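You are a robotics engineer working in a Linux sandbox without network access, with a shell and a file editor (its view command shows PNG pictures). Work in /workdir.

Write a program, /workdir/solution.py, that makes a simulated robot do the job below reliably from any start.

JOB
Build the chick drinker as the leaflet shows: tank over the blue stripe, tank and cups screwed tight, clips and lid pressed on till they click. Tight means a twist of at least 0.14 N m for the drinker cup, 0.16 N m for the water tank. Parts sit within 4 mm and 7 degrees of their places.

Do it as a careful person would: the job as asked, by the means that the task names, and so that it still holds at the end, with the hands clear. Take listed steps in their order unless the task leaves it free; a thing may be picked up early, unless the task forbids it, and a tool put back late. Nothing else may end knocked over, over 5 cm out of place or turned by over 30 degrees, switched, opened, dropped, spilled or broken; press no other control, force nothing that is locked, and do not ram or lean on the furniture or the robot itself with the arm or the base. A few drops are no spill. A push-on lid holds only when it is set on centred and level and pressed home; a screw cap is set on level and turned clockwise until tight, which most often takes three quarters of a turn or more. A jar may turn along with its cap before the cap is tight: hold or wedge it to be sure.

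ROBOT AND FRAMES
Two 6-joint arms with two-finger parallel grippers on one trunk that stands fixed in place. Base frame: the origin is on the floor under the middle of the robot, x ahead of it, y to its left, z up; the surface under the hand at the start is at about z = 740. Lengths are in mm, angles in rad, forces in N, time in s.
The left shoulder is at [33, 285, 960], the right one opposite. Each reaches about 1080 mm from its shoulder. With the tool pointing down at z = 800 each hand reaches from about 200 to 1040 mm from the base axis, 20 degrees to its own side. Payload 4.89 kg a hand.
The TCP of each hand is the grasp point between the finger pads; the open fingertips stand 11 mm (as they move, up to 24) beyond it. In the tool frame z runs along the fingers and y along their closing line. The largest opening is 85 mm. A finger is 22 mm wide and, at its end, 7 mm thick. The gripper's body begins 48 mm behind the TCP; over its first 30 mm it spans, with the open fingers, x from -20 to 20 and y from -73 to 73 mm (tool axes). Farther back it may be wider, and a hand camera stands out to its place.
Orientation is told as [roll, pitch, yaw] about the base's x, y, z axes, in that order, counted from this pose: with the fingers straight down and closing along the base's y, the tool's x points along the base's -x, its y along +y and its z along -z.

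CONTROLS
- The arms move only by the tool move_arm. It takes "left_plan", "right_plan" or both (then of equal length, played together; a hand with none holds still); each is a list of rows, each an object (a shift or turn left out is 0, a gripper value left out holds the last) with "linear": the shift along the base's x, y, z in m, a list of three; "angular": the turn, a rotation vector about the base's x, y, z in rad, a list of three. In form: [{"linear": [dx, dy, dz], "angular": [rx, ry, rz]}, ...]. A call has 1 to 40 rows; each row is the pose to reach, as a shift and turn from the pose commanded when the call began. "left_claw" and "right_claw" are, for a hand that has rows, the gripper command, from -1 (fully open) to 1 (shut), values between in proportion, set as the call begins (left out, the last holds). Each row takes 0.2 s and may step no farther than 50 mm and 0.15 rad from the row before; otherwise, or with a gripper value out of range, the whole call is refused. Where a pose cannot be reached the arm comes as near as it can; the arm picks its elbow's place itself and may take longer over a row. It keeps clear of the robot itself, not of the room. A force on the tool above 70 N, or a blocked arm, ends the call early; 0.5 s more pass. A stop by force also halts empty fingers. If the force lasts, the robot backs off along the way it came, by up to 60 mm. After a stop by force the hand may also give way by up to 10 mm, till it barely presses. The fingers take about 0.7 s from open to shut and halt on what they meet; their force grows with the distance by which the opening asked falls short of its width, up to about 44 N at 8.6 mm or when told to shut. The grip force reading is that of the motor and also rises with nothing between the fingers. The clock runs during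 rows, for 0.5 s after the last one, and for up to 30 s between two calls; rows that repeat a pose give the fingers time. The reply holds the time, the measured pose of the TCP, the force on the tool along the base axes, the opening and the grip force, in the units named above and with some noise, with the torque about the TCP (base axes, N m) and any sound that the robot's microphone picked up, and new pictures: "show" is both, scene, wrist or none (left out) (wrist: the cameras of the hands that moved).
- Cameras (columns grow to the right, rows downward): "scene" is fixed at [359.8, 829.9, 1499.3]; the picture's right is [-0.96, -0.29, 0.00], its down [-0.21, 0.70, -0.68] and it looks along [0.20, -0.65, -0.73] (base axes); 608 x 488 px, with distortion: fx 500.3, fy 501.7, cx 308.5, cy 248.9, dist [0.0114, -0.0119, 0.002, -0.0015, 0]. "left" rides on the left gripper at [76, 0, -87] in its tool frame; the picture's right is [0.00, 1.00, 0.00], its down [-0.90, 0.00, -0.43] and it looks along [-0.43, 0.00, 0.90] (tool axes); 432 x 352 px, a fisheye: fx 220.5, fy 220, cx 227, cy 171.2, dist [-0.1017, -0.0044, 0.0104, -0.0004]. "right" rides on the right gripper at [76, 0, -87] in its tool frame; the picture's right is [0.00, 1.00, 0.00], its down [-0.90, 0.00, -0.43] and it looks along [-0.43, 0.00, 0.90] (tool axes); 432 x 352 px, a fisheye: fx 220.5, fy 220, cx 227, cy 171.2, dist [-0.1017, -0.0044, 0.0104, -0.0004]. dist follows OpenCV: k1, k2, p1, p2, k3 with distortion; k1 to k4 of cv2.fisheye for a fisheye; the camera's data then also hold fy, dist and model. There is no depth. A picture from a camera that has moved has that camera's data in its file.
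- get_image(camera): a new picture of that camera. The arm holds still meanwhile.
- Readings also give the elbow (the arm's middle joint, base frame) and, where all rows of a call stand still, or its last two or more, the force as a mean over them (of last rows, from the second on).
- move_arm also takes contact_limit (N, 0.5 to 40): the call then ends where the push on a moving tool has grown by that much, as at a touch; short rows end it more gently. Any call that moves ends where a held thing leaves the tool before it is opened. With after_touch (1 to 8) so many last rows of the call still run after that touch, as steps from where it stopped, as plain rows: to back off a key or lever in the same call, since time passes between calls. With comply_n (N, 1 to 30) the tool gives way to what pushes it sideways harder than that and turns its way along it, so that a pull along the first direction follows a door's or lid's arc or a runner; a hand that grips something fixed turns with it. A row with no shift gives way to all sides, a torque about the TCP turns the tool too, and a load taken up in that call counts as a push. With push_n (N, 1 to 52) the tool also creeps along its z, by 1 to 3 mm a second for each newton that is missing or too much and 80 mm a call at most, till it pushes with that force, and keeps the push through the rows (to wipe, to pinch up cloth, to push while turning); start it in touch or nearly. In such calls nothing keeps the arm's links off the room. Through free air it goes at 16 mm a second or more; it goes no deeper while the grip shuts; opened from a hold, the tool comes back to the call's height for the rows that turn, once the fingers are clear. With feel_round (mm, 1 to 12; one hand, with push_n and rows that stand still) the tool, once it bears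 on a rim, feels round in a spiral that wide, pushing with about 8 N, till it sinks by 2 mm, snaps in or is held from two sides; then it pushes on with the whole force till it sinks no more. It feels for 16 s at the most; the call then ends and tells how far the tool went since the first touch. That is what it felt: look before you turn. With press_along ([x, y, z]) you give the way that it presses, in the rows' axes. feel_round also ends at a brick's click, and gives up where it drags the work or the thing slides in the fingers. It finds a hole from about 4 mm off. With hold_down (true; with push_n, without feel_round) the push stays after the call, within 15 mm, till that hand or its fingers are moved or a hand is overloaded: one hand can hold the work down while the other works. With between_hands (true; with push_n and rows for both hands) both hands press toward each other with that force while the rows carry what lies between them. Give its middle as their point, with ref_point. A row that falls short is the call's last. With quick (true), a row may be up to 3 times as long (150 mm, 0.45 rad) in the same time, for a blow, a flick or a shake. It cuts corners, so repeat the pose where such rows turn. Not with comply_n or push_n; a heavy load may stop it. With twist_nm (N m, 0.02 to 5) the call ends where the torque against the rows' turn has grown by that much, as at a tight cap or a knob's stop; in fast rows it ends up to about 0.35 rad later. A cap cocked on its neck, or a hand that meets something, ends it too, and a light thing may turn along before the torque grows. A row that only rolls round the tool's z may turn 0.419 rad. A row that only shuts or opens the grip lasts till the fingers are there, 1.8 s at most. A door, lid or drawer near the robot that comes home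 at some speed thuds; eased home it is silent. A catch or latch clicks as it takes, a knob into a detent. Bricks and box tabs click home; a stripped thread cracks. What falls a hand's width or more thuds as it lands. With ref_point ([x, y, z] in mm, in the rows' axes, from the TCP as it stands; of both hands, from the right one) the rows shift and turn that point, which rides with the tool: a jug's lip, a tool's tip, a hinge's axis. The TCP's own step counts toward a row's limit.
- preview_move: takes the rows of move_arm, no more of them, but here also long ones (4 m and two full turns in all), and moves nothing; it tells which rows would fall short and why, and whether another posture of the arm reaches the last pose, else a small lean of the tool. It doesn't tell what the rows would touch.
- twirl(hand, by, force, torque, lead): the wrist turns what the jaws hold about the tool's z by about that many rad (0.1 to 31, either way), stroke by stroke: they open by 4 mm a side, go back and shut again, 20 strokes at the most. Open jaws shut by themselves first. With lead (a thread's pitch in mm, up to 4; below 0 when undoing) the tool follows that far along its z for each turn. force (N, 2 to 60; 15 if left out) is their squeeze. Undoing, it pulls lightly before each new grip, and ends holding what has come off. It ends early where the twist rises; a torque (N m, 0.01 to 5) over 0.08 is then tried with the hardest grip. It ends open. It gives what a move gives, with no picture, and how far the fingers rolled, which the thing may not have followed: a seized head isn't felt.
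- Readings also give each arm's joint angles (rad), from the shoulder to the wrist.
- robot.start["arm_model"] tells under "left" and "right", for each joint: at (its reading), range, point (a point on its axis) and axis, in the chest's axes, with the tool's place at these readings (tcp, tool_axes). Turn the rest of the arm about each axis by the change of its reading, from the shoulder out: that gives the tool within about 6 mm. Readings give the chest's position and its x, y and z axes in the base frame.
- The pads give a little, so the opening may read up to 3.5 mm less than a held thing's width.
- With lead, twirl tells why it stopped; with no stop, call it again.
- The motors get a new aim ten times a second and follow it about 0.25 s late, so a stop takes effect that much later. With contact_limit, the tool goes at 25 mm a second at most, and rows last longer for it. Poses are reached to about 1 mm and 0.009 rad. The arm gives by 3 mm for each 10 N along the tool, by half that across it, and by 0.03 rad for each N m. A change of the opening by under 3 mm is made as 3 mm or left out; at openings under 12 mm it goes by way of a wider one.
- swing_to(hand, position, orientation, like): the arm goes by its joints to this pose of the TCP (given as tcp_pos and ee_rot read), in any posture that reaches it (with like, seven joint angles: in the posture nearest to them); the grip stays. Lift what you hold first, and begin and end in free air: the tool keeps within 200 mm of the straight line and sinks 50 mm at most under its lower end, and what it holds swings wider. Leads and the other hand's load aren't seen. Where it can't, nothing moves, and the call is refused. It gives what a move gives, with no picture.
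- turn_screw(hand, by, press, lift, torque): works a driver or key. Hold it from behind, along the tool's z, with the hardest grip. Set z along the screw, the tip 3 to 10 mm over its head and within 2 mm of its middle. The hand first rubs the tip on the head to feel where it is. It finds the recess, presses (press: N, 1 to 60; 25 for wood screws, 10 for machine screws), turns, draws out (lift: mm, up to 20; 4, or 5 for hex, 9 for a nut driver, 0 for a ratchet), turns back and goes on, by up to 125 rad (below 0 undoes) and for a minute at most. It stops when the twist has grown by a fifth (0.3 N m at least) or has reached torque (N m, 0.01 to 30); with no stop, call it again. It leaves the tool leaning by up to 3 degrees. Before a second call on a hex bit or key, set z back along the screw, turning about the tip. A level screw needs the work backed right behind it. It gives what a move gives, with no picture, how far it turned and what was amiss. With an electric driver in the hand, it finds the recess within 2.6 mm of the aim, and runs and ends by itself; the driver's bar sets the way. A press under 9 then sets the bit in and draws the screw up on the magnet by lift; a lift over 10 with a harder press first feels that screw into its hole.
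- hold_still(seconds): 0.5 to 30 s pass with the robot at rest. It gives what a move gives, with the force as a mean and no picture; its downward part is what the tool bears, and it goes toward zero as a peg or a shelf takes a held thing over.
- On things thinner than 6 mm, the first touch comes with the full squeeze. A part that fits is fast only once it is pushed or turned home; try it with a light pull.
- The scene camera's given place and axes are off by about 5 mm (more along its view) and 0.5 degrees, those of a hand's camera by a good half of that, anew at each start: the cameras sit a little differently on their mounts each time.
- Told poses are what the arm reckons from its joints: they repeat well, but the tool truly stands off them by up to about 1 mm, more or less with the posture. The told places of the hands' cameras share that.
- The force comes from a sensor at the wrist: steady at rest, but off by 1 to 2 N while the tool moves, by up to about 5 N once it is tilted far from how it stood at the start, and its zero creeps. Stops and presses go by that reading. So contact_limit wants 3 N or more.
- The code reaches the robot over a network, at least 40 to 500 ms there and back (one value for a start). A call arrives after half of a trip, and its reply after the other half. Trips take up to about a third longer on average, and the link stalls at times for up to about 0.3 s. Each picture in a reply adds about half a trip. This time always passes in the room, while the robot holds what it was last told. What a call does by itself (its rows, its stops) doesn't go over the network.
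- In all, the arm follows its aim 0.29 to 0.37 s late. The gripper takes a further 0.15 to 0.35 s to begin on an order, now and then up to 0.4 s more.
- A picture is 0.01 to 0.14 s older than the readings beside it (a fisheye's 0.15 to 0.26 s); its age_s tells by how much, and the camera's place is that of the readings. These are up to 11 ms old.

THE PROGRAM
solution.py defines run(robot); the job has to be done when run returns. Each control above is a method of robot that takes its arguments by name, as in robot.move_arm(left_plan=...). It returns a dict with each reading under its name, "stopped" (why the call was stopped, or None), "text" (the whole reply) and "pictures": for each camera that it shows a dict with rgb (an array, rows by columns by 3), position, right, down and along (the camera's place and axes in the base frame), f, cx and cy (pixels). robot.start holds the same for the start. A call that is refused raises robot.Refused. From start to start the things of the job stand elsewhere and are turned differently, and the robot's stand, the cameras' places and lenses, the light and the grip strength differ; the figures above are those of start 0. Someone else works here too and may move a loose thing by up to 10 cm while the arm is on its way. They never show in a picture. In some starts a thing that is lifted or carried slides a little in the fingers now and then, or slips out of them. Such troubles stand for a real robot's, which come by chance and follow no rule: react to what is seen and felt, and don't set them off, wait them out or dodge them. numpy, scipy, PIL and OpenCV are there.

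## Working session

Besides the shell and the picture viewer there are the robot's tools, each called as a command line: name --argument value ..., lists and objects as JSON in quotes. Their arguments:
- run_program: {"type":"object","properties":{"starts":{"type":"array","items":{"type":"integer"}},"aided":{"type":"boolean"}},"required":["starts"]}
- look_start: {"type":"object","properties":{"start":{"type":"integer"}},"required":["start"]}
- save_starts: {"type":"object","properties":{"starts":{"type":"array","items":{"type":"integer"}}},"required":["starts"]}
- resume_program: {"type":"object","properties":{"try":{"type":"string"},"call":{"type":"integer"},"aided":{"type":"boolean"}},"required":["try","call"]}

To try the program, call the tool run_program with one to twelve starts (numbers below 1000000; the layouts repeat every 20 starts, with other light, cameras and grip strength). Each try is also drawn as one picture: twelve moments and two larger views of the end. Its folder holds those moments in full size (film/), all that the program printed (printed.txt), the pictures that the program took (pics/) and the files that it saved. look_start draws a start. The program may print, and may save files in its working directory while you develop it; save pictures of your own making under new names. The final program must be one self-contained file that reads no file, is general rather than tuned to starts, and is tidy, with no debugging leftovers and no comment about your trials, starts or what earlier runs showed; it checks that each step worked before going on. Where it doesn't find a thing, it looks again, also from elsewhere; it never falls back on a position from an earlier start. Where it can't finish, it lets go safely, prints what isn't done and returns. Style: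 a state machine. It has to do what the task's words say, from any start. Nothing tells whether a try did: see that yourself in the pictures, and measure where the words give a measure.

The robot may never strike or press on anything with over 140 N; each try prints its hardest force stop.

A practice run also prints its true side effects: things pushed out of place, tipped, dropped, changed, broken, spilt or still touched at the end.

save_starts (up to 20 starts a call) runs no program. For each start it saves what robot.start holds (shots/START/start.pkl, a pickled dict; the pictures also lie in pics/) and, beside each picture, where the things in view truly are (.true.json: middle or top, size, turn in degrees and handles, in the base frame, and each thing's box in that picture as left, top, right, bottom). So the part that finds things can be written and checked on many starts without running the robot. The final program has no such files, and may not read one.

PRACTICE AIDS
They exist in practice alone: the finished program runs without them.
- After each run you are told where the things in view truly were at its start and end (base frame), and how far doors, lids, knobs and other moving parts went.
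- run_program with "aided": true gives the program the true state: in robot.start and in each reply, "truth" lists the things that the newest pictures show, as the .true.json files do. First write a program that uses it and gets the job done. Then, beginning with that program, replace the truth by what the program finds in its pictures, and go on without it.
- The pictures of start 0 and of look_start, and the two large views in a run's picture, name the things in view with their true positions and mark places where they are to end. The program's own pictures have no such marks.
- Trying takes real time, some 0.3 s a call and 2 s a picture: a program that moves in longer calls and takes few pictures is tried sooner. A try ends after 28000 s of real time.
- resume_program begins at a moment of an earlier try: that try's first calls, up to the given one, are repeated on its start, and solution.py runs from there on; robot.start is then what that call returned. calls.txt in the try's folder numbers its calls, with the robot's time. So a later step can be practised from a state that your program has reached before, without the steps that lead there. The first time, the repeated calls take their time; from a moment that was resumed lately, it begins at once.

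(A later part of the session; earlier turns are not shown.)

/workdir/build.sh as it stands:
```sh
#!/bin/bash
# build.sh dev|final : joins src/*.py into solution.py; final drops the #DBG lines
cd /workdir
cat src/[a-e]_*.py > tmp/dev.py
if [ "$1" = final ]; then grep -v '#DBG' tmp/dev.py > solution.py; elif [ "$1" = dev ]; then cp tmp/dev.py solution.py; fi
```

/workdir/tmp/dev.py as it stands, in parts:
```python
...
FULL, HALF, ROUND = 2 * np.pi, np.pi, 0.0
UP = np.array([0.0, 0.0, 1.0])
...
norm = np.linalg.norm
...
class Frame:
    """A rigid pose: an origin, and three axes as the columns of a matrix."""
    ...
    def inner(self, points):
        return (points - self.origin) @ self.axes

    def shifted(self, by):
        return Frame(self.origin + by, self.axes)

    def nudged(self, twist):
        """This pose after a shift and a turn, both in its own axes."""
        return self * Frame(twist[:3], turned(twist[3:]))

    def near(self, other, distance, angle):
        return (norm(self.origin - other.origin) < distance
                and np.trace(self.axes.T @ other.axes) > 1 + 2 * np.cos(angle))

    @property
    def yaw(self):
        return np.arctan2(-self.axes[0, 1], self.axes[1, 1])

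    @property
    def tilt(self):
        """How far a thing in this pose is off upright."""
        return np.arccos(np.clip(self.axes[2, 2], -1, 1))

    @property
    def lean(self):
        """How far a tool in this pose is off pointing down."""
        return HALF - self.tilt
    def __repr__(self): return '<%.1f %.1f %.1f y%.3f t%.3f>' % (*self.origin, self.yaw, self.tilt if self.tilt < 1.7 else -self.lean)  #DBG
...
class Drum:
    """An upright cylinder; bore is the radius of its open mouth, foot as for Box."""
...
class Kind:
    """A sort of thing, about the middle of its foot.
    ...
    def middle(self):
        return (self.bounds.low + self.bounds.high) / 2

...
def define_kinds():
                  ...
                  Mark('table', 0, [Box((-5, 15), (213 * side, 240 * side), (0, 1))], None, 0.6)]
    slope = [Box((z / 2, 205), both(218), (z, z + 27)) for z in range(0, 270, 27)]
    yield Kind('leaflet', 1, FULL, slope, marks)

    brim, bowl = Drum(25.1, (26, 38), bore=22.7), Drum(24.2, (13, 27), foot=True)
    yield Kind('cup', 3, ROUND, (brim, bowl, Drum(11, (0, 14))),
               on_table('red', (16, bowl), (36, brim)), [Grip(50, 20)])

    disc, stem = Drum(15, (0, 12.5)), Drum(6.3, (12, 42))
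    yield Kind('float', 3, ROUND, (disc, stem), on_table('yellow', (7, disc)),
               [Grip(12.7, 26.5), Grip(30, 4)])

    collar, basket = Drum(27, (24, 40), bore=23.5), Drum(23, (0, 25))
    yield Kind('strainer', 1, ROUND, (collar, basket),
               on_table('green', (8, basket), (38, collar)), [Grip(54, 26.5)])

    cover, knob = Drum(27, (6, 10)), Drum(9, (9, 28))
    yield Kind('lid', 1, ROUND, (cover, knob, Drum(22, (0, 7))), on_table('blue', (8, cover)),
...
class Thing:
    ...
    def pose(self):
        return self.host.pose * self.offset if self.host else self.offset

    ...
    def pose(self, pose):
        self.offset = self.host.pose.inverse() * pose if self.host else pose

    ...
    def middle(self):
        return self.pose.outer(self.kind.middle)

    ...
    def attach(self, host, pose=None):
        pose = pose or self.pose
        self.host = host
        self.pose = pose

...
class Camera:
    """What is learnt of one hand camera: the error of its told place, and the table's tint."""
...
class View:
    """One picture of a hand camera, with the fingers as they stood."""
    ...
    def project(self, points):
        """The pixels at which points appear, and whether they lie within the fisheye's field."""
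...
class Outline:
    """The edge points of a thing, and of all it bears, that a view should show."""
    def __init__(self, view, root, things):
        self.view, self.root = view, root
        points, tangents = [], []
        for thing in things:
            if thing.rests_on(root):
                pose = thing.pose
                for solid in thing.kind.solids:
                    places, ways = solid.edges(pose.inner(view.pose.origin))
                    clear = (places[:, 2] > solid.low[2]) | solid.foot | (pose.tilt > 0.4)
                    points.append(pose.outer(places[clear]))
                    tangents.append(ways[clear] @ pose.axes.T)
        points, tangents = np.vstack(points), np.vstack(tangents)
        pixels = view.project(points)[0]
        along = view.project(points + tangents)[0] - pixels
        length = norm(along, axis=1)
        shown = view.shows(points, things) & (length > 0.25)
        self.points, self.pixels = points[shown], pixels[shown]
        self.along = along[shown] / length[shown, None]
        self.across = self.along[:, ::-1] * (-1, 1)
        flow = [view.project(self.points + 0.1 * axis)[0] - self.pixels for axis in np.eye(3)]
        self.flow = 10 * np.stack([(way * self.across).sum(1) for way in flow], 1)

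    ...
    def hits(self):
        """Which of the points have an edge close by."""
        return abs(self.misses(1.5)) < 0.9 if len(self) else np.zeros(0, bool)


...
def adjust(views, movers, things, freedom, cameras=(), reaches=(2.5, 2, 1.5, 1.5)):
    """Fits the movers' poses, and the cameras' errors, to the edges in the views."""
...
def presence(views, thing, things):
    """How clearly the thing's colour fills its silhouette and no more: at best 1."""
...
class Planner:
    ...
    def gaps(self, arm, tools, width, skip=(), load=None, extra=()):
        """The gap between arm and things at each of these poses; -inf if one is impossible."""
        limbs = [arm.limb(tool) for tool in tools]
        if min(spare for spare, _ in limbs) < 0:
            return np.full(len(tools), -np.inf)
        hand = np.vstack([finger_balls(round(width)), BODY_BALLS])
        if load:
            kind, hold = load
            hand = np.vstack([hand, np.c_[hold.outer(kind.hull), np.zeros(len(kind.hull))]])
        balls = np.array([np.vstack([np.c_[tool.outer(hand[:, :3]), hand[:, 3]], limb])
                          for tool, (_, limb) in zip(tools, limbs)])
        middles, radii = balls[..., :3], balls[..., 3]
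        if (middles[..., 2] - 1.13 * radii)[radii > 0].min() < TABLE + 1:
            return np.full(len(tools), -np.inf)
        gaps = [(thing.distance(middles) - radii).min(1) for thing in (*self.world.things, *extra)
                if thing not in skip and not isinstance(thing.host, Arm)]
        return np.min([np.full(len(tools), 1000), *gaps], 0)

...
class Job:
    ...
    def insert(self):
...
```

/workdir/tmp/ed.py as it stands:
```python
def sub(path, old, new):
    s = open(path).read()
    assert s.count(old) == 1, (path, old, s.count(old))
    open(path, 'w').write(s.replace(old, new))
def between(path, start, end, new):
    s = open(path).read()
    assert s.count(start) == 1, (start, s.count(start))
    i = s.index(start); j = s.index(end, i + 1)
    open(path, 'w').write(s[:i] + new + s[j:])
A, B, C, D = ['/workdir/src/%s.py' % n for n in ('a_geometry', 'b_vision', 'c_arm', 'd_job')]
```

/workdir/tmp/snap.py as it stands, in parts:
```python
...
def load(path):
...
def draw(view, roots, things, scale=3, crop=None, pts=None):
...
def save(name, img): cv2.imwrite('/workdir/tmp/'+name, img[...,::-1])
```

View /workdir/tmp/o.png

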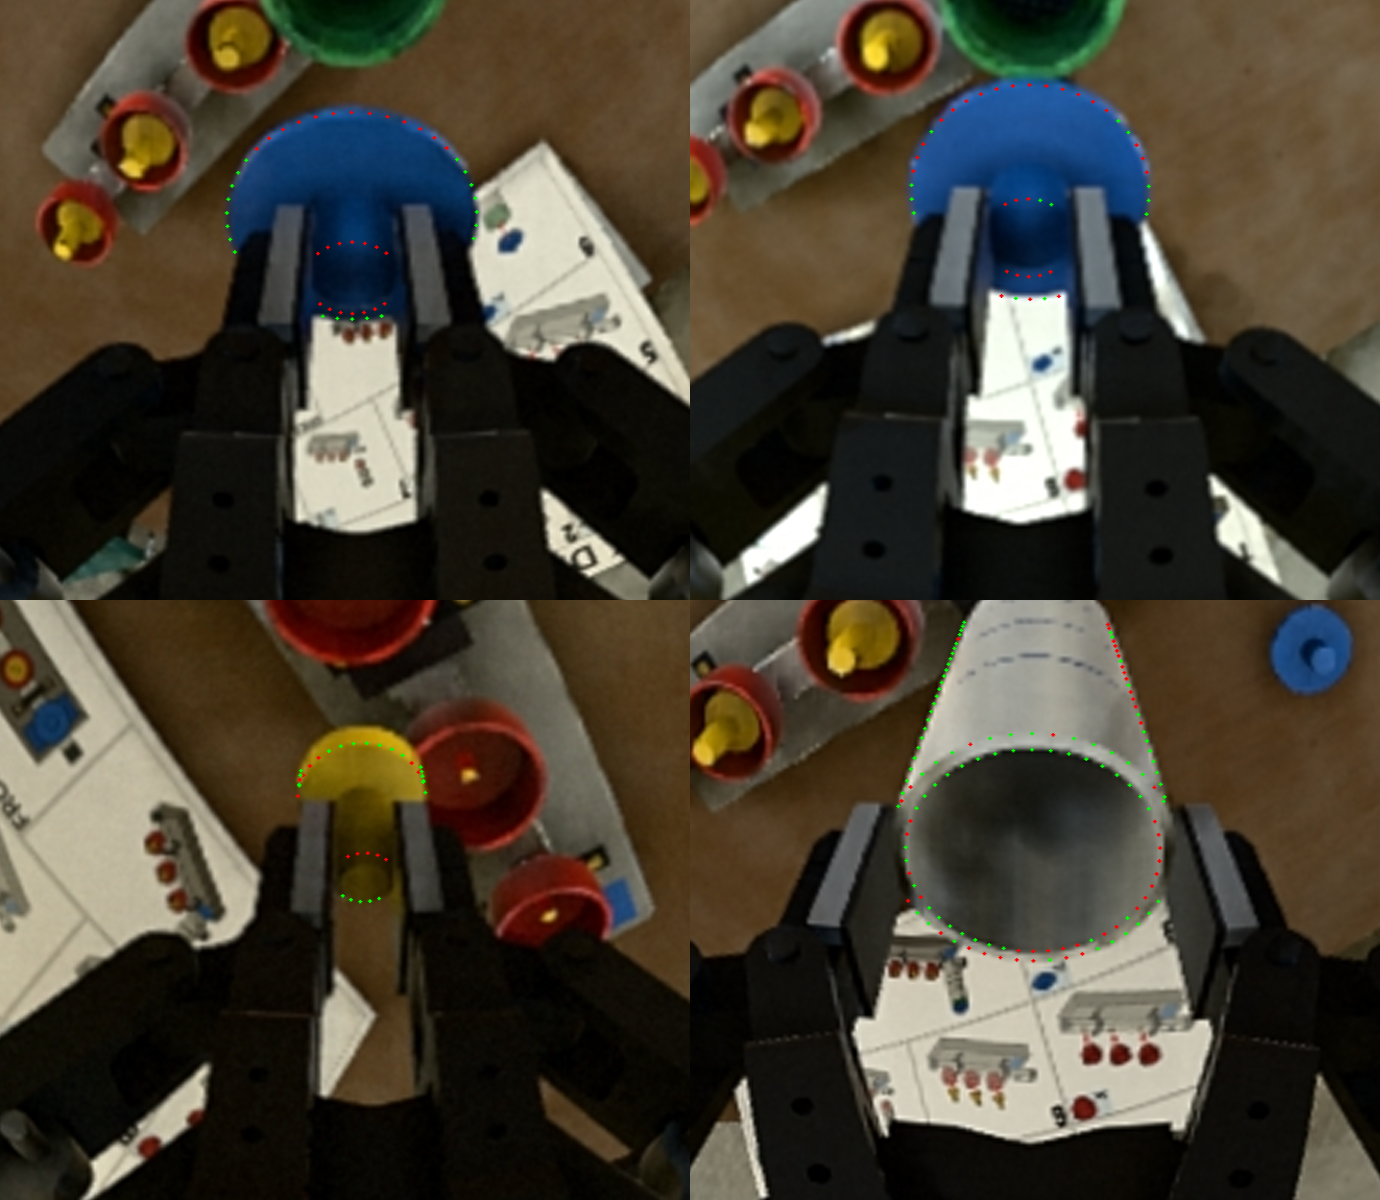

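```bash
cd /workdir && python3 - <<'EOF'
import sys; sys.path.insert(0,'tmp')
from ed import *
sub(A,'''    @property
    def lowest(self):''','''    @property
    def held(self):
        return bool(self.host) and not isinstance(self.host, Thing)

    @property
    def lowest(self):''')
sub(B,"solid.foot | (pose.tilt > 0.4)","solid.foot | (thing.held or pose.tilt > 0.4)")
sub(C,"not isinstance(thing.host, Arm)]","not thing.held]")
EOF
./build.sh; cat > tmp/t_held2.py <<'EOF'
from snap import *
import glob, time, types
rows=[]
t0=time.time()
depth=dict(tank=28,cup=18,float=15.5,strainer=13.5,lid=13.5,pipe=15,clip=14,plug=19)
part=int(sys.argv[1])
for i,f in enumerate(sorted(glob.glob('/workdir/runs/*/s*_seat_*.pkl')+glob.glob('/workdir/runs/*/s*_down_*.pkl'))):
    if i%2!=part: continue
    try: view, things, held, d = load(f)
    except Exception as e: continue
    if held is None or not d['truth']: continue
    g=[g for g in d['truth'] if g['name'].split()[-1]==held.kind.name]
    if not g: continue
    g=min(g,key=lambda g:norm(held.middle-g['centre']))
    if '017_start1' in f and held.kind.name=='cup' and int(f.split('/s')[-1][:3])>240: continue
    held.attach(types.SimpleNamespace(pose=view.tool))
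    dz=g['centre'][2]-held.middle[2]
    true=held.pose.shifted(UP*dz)
    R=[]
    n=int(depth[held.kind.name]/2)
    for s in np.arange(-n,n+1)*2.0+0.5:
        held.pose=true.shifted(UP*s)
        adjust([view],[held],things,np.array([0.6,0.6,1,0,0,0]),reaches=(2,1.5))
        o=Outline(view,held,things)
        h=o.hits()
        R.append((s,*true.inner(held.pose.origin),held.pose.origin[2]-true.origin[2],h.mean() if len(h)>=12 else 0,presence([view],held,things)))
    rows.append((f[14:],held.kind.name,np.array(R)))
pickle.dump(rows,open('held_curves%d.pkl'%part,'wb'))
print(time.time()-t0)
EOF
export OMP_NUM_THREADS=1; python3 tmp/t_held2.py 0 & python3 tmp/t_held2.py 1; wait
cat > tmp/t_held3.py <<'EOF'
import pickle, numpy as np, collections
np.set_printoptions(precision=2, suppress=True, linewidth=220)
rows=sum((pickle.load(open('/workdir/tmp/held_curves%d.pkl'%i,'rb')) for i in (0,1)),[])
by=collections.defaultdict(list)
for r in rows: by[r[1]].append(r)
for k,v in by.items():
    print(k,len(v))
    for name,fn in (('E',lambda R:R[:,5]),('E+.3P',lambda R:R[:,5]+0.3*R[:,6]),('E+P',lambda R:R[:,5]+R[:,6])):
        best=np.array([r[2][np.argmax(fn(r[2])),4] for r in v])
        ok=abs(best)<2.5
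        margin=np.array([fn(r[2])[abs(r[2][:,4])<2.5].max()-fn(r[2])[abs(r[2][:,4])>=3.5].max() for r in v])
        print('  %-5s'%name,'mean %.2f sd %.2f'%(best[ok].mean(),best[ok].std()),'bad',best[~ok].round(),'margins',np.percentile(margin,(0,10,50)))
EOF
python3 tmp/t_held3.py
```

```text
106.91062784194946
108.09906911849976
pipe 43
  E     mean 1.03 sd 0.65 bad [10. -3.  4.] margins [-0.08  0.02  0.21]
  E+.3P mean 0.93 sd 0.72 bad [10. -3.  4.] margins [-0.22  0.02  0.23]
  E+P   mean 0.98 sd 0.66 bad [10. -4. -3.  4.] margins [-0.63  0.01  0.22]
clip 41
  E     mean -0.66 sd 1.00 bad [-5.  3.] margins [-0.11  0.05  0.2 ]
  E+.3P mean -0.64 sd 1.01 bad [-5.  3.] margins [-0.11  0.11  0.22]
  E+P   mean -0.67 sd 1.02 bad [10. -3.  3. 15. 12.] margins [-0.15 -0.    0.25]
plug 32
  E     mean -0.09 sd 1.23 bad [ 6. -3. -3. 11.  6.] margins [-0.1   0.    0.12]
  E+.3P mean -0.06 sd 1.21 bad [ 6. -3. -3. 11.  6.] margins [-0.1   0.    0.15]
  E+P   mean -0.06 sd 1.21 bad [ 6. -3. -3. 11.  6.] margins [-0.1   0.    0.15]
cup 40
  E     mean 0.99 sd 0.76 bad [12.] margins [-0.17  0.15  0.22]
  E+.3P mean 1.01 sd 0.74 bad [12.] margins [-0.24  0.15  0.23]
  E+P   mean 1.05 sd 0.65 bad [-5.] margins [-0.48  0.17  0.25]
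float 29
  E     mean -0.49 sd 1.39 bad [14. 12.  3. 13.  4.  4.  4.  4.  4.  4.  4.  3.  3.  4.  3.  4.  4.  3.  4.  3.  4.] margins [-0.22 -0.13 -0.07]
  E+.3P mean 0.07 sd 1.47 bad [3. 3. 3. 4. 4. 4. 4. 4. 4. 4. 3. 3. 3. 4. 3. 4. 4. 3. 4. 3. 4.] margins [-0.22 -0.14 -0.07]
  E+P   mean 0.19 sd 1.48 bad [3. 3. 3. 3. 4. 4. 4. 4. 4. 4. 4. 3. 3. 4. 3. 4. 4. 3. 4. 3. 4.] margins [-0.35 -0.15 -0.06]
strainer 10
  E     mean 0.55 sd 0.79 bad [] margins [0.16 0.17 0.24]
  E+.3P mean 0.55 sd 0.79 bad [] margins [0.18 0.19 0.24]
  E+P   mean 0.82 sd 0.53 bad [] margins [0.2  0.2  0.25]
tank 13
  E     mean 0.97 sd 0.47 bad [] margins [0.18 0.2  0.24]
  E+.3P mean 1.00 sd 0.50 bad [] margins [0.09 0.16 0.2 ]
  E+P   mean 0.99 sd 0.58 bad [29. 15. 16. 28. 29.] margins [-0.19 -0.03  0.01]
lid 6
  E     mean 0.28 sd 0.35 bad [] margins [0.04 0.06 0.14]
  E+.3P mean 0.28 sd 0.35 bad [] margins [0.06 0.08 0.17]
  E+P   mean 0.28 sd 0.35 bad [] margins [0.09 0.13 0.24]
```

```bash
cd /workdir && cat > tmp/t_held4.py <<'EOF'
from snap import *
import types, glob
ims=[]
for f in sys.argv[1:]:
    view, things, held, d = load(glob.glob('/workdir/runs/'+f+'*.pkl')[0])
    held.attach(types.SimpleNamespace(pose=view.tool))
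    g=min([g for g in d['truth'] if g['name'].split()[-1]==held.kind.name],key=lambda g:norm(held.middle-g['centre']))
    held.pose=held.pose.shifted(UP*(g['centre'][2]-held.middle[2]))
    ims.append(draw(view,[held],things,5,(180,150,275,260)))
save('o.png',np.vstack([np.hstack(ims[:3]),np.hstack(ims[3:])]))
EOF
python3 tmp/t_held4.py 022_start45/s379 022_start46/s291 022_start48/s321 022_start45/s155 022_start49/s169 022_start48/s1*seat_plug
```

```text
(no output)
```

View /workdir/tmp/o.png

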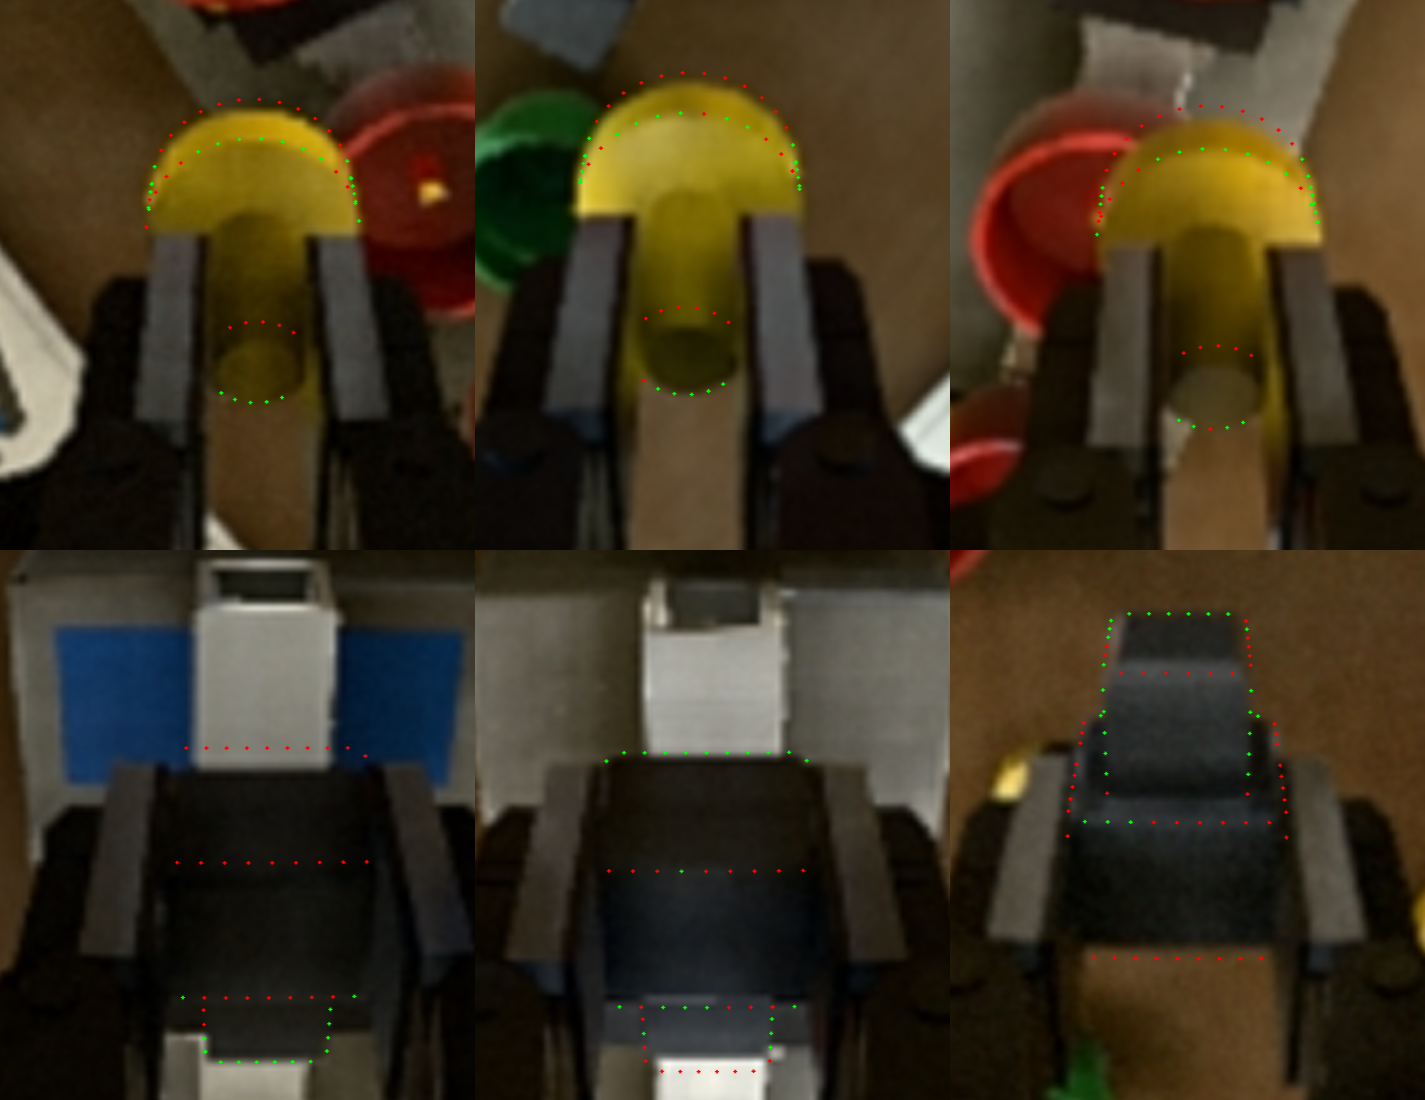

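```bash
cd /workdir && cat > tmp/t_fl.py <<'EOF'
from snap import *
import glob
ims=[]
for f in sorted(glob.glob('/workdir/runs/*/inspect*.pkl')):
    d=pickle.load(open(f,'rb'))
    if d['names']!=['float'] or not d['truth']: continue
    g=min(d['truth'],key=lambda g:norm(np.array(g['centre'])-d['place']))
    print(f,g['tilt'],g['centre'])
    if g['tilt']<20: continue
    for v in d['views']:
        cam=Camera(); cam.error=Frame(*v['error']); cam.tints=list(v['tints'])
        view=View(cam,v['pic'],Frame(*v['tool']),v['width'])
        c,r=view.project(np.array(g['centre']))[0].astype(int)
        im=view.lens['rgb'][max(r-40,0):r+40,max(c-40,0):c+40]
        if im.shape[:2]==(80,80): ims.append(cv2.resize(im,None,fx=4,fy=4,interpolation=cv2.INTER_CUBIC))
ims=ims[:12]; ims+= [ims[0]*0]*(-len(ims)%4)
save('o.png',np.vstack([np.hstack(ims[i:i+4]) for i in range(0,len(ims),4)]))
EOF
python3 tmp/t_fl.py
```

```text
/workdir/runs/021_start4/inspect1054.pkl 103 [766.0, -8.0, 751.0]
/workdir/runs/021_start4/inspect1103.pkl 103 [481.0, -13.0, 751.0]
/workdir/runs/021_start4/inspect1134.pkl 0 [682.0, -32.0, 761.0]
/workdir/runs/021_start4/inspect1188.pkl 0 [470.0, 1.0, 761.0]
/workdir/runs/021_start4/inspect1215.pkl 103 [448.0, 100.0, 751.0]
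/workdir/runs/021_start4/inspect1243.pkl 0 [468.0, 119.0, 761.0]
/workdir/runs/022_start46/inspect327.pkl 103 [513.0, -106.0, 751.0]
/workdir/runs/022_start46/inspect381.pkl 0 [500.0, -121.0, 761.0]
/workdir/runs/022_start48/inspect309.pkl 0 [715.0, -115.0, 761.0]
```

View /workdir/tmp/o.png

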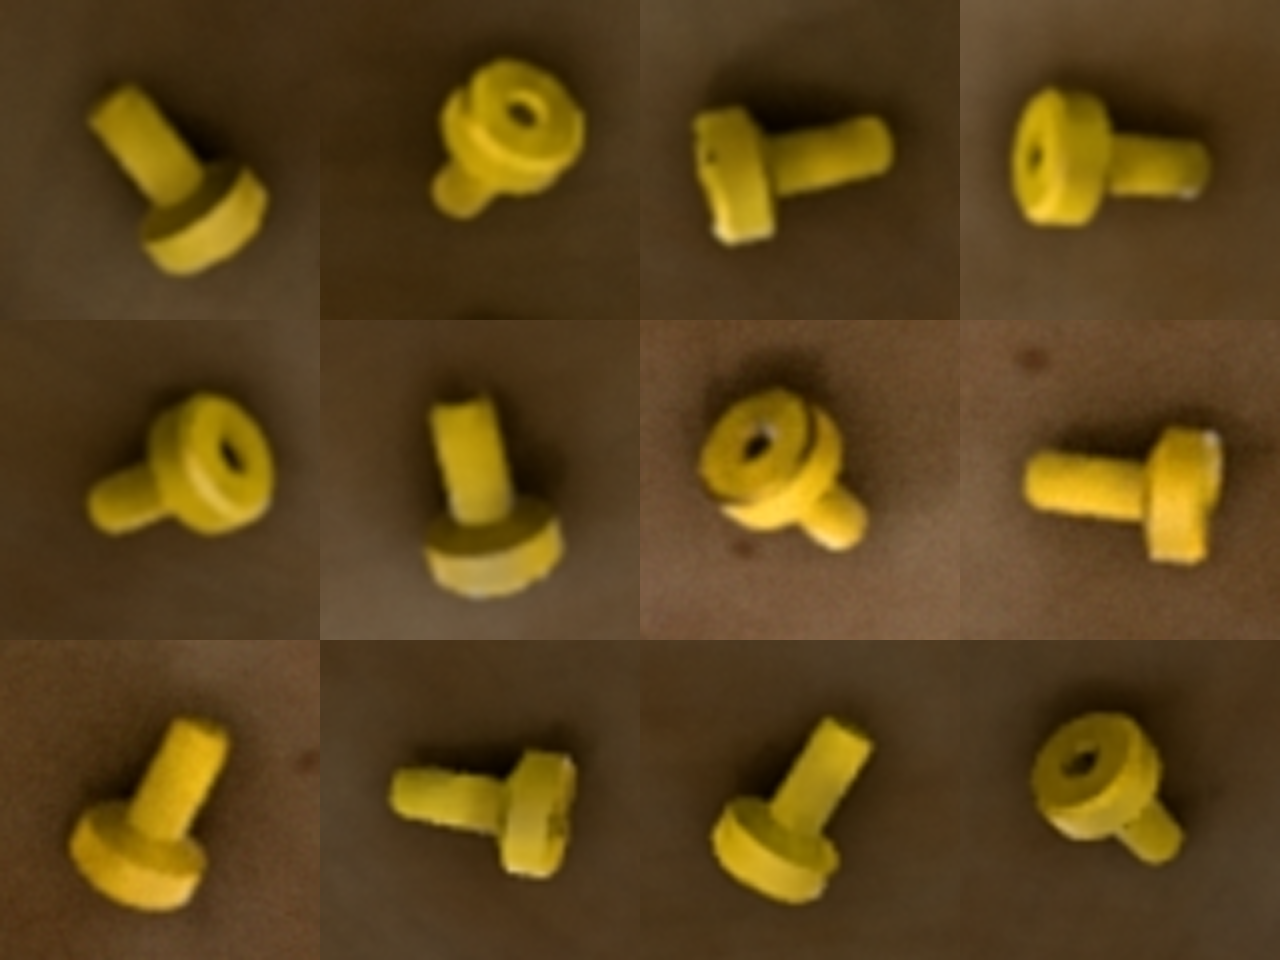

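```bash
cd /workdir && python3 - <<'EOF'
import sys; sys.path.insert(0,'tmp')
from ed import *
sub(A,'''    disc, stem = Drum(15, (0, 12.5)), Drum(6.3, (12, 42))
    yield Kind('float', 3, ROUND, (disc, stem), on_table''','''    disc, stem = Drum(15, (3, 12.5)), Drum(6.1, (12, 42))
    yield Kind('float', 3, ROUND, (disc, stem, Drum(13, (0, 3.5))), on_table''')
EOF
./build.sh; sed -i 's/np.array(\[0.6,0.6,1,0,0,0\])/np.array([0.25,0.25,1,0,0,0])/' tmp/t_held2.py
export OMP_NUM_THREADS=1; python3 tmp/t_held2.py 0 & python3 tmp/t_held2.py 1; wait; python3 tmp/t_held3.py
cat > tmp/t_held5.py <<'EOF'
import pickle, numpy as np, collections
np.set_printoptions(precision=1, suppress=True, linewidth=220)
rows=sum((pickle.load(open('/workdir/tmp/held_curves%d.pkl'%i,'rb')) for i in (0,1)),[])
by=collections.defaultdict(list)
for r in rows: by[r[1]].append(r)
for w,prior in ((0,0.1),(0.3,0.05),(0.3,0.1),(0.3,0.15)):
  print('w',w,'prior',prior)
  for k,v in by.items():
    out=[]
    for start in (0,2,4,8,12):
        errs=[]
        for r in v:
            R=r[2]; m=R[:,0]<=start+0.6; R=R[m]
            sc=R[:,5]+w*R[:,6]; sc[-1]+=prior
            z=R[np.argmax(sc),4]
            if start-z<2: z=start
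            errs.append(z)
        errs=np.array(errs); out.append('%d: %d>2.5 %d>5'%(start,(abs(errs)>2.5).sum(),(abs(errs)>5).sum()))
    print('  %-8s'%k,len(v),' | '.join(out))
EOF
python3 tmp/t_held5.py
```

```text
103.8196611404419
103.97265911102295
pipe 43
  E     mean 1.01 sd 0.76 bad [ 8. -7. -5. -4. -5. -4. -5. -7. -4. -4. -8. -5. -4. -5. 14.] margins [-0.24 -0.19  0.18]
  E+.3P mean 0.87 sd 0.90 bad [ 8. -7. -5. -4. -5. -4. -5. -7. -4. 10. -4. -8. -5. -4. -5.  4.] margins [-0.24 -0.19  0.14]
  E+P   mean 0.87 sd 0.89 bad [ 8. -7. -5. -4. -5. -4. -5. -7. -4. 10. -4. -8. -5. -4. -5.] margins [-0.71 -0.2   0.14]
clip 41
  E     mean -0.26 sd 0.86 bad [ 8. -5.  3.] margins [-0.17  0.09  0.18]
  E+.3P mean -0.15 sd 0.83 bad [-5.  3.] margins [-0.17  0.1   0.22]
  E+P   mean -0.12 sd 0.85 bad [10. -5.  3. 15. 16.] margins [-0.17 -0.04  0.28]
plug 32
  E     mean -0.08 sd 1.05 bad [11.] margins [-0.04  0.02  0.14]
  E+.3P mean -0.05 sd 1.06 bad [11.] margins [-0.04  0.03  0.16]
  E+P   mean -0.05 sd 1.06 bad [11.] margins [-0.04  0.03  0.16]
cup 40
  E     mean 0.77 sd 0.74 bad [13.] margins [-0.13  0.14  0.23]
  E+.3P mean 0.80 sd 0.74 bad [13.] margins [-0.2   0.16  0.26]
  E+P   mean 0.80 sd 0.73 bad [-5.] margins [-0.44  0.17  0.27]
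float 29
  E     mean -0.06 sd 0.78 bad [4.] margins [-0.4   0.19  0.28]
  E+.3P mean -0.06 sd 0.78 bad [4.] margins [-0.47  0.23  0.31]
  E+P   mean -0.10 sd 0.81 bad [4.] margins [-0.65  0.26  0.38]
strainer 10
  E     mean 0.36 sd 0.68 bad [] margins [0.13 0.15 0.25]
  E+.3P mean 0.54 sd 0.55 bad [] margins [0.14 0.16 0.25]
  E+P   mean 0.67 sd 0.47 bad [] margins [0.17 0.19 0.26]
tank 13
  E     mean 0.76 sd 0.51 bad [] margins [0.17 0.18 0.22]
  E+.3P mean 0.79 sd 0.49 bad [] margins [0.09 0.15 0.19]
  E+P   mean 0.82 sd 0.56 bad [27. 14. 15. 28. 24. 27.] margins [-0.15 -0.04  0.  ]
lid 6
  E     mean 0.63 sd 0.54 bad [-3.] margins [0.1  0.13 0.2 ]
  E+.3P mean 0.63 sd 0.54 bad [-3.] margins [0.14 0.16 0.24]
  E+P   mean 0.63 sd 0.54 bad [-3.] margins [0.21 0.22 0.31]
w 0 prior 0.1
  pipe     43 0: 13>2.5 2>5 | 2: 14>2.5 3>5 | 4: 19>2.5 2>5 | 8: 16>2.5 8>5 | 12: 16>2.5 6>5
  clip     41 0: 1>2.5 1>5 | 2: 1>2.5 1>5 | 4: 3>2.5 1>5 | 8: 3>2.5 2>5 | 12: 3>2.5 2>5
  plug     32 0: 0>2.5 0>5 | 2: 0>2.5 0>5 | 4: 11>2.5 0>5 | 8: 4>2.5 4>5 | 12: 2>2.5 2>5
  cup      40 0: 0>2.5 0>5 | 2: 0>2.5 0>5 | 4: 1>2.5 0>5 | 8: 1>2.5 1>5 | 12: 1>2.5 1>5
  float    29 0: 0>2.5 0>5 | 2: 0>2.5 0>5 | 4: 3>2.5 0>5 | 8: 1>2.5 0>5 | 12: 1>2.5 0>5
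  strainer 10 0: 0>2.5 0>5 | 2: 0>2.5 0>5 | 4: 0>2.5 0>5 | 8: 0>2.5 0>5 | 12: 0>2.5 0>5
  tank     13 0: 0>2.5 0>5 | 2: 0>2.5 0>5 | 4: 1>2.5 0>5 | 8: 0>2.5 0>5 | 12: 0>2.5 0>5
  lid      6 0: 0>2.5 0>5 | 2: 1>2.5 0>5 | 4: 3>2.5 0>5 | 8: 1>2.5 0>5 | 12: 1>2.5 0>5
w 0.3 prior 0.05
  pipe     43 0: 14>2.5 3>5 | 2: 14>2.5 3>5 | 4: 18>2.5 3>5 | 8: 16>2.5 6>5 | 12: 16>2.5 5>5
  clip     41 0: 1>2.5 1>5 | 2: 1>2.5 1>5 | 4: 2>2.5 1>5 | 8: 2>2.5 1>5 | 12: 2>2.5 1>5
  plug     32 0: 0>2.5 0>5 | 2: 0>2.5 0>5 | 4: 7>2.5 0>5 | 8: 0>2.5 0>5 | 12: 1>2.5 1>5
  cup      40 0: 1>2.5 1>5 | 2: 1>2.5 1>5 | 4: 1>2.5 0>5 | 8: 1>2.5 1>5 | 12: 1>2.5 1>5
  float    29 0: 0>2.5 0>5 | 2: 0>2.5 0>5 | 4: 2>2.5 0>5 | 8: 1>2.5 0>5 | 12: 1>2.5 0>5
  strainer 10 0: 0>2.5 0>5 | 2: 0>2.5 0>5 | 4: 0>2.5 0>5 | 8: 0>2.5 0>5 | 12: 0>2.5 0>5
  tank     13 0: 0>2.5 0>5 | 2: 0>2.5 0>5 | 4: 1>2.5 0>5 | 8: 0>2.5 0>5 | 12: 0>2.5 0>5
  lid      6 0: 0>2.5 0>5 | 2: 1>2.5 0>5 | 4: 2>2.5 0>5 | 8: 1>2.5 0>5 | 12: 1>2.5 0>5
w 0.3 prior 0.1
  pipe     43 0: 13>2.5 2>5 | 2: 14>2.5 3>5 | 4: 19>2.5 2>5 | 8: 16>2.5 8>5 | 12: 16>2.5 6>5
  clip     41 0: 1>2.5 1>5 | 2: 1>2.5 1>5 | 4: 2>2.5 1>5 | 8: 2>2.5 1>5 | 12: 2>2.5 1>5
  plug     32 0: 0>2.5 0>5 | 2: 0>2.5 0>5 | 4: 11>2.5 0>5 | 8: 4>2.5 4>5 | 12: 2>2.5 2>5
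  cup      40 0: 1>2.5 1>5 | 2: 1>2.5 1>5 | 4: 1>2.5 0>5 | 8: 1>2.5 1>5 | 12: 1>2.5 1>5
  float    29 0: 0>2.5 0>5 | 2: 0>2.5 0>5 | 4: 3>2.5 0>5 | 8: 1>2.5 0>5 | 12: 1>2.5 0>5
  strainer 10 0: 0>2.5 0>5 | 2: 0>2.5 0>5 | 4: 0>2.5 0>5 | 8: 0>2.5 0>5 | 12: 0>2.5 0>5
  tank     13 0: 0>2.5 0>5 | 2: 0>2.5 0>5 | 4: 1>2.5 0>5 | 8: 0>2.5 0>5 | 12: 0>2.5 0>5
  lid      6 0: 0>2.5 0>5 | 2: 1>2.5 0>5 | 4: 3>2.5 0>5 | 8: 1>2.5 0>5 | 12: 1>2.5 0>5
w 0.3 prior 0.15
  pipe     43 0: 11>2.5 1>5 | 2: 14>2.5 3>5 | 4: 19>2.5 1>5 | 8: 17>2.5 14>5 | 12: 16>2.5 9>5
  clip     41 0: 1>2.5 1>5 | 2: 1>2.5 1>5 | 4: 2>2.5 1>5 | 8: 3>2.5 2>5 | 12: 2>2.5 1>5
  plug     32 0: 0>2.5 0>5 | 2: 0>2.5 0>5 | 4: 17>2.5 0>5 | 8: 5>2.5 5>5 | 12: 2>2.5 2>5
  cup      40 0: 1>2.5 1>5 | 2: 1>2.5 1>5 | 4: 6>2.5 0>5 | 8: 1>2.5 1>5 | 12: 1>2.5 1>5
  float    29 0: 0>2.5 0>5 | 2: 0>2.5 0>5 | 4: 3>2.5 0>5 | 8: 1>2.5 0>5 | 12: 1>2.5 0>5
  strainer 10 0: 0>2.5 0>5 | 2: 0>2.5 0>5 | 4: 2>2.5 0>5 | 8: 0>2.5 0>5 | 12: 0>2.5 0>5
  tank     13 0: 0>2.5 0>5 | 2: 0>2.5 0>5 | 4: 1>2.5 0>5 | 8: 1>2.5 1>5 | 12: 0>2.5 0>5
  lid      6 0: 0>2.5 0>5 | 2: 0>2.5 0>5 | 4: 4>2.5 0>5 | 8: 1>2.5 0>5 | 12: 1>2.5 0>5
```

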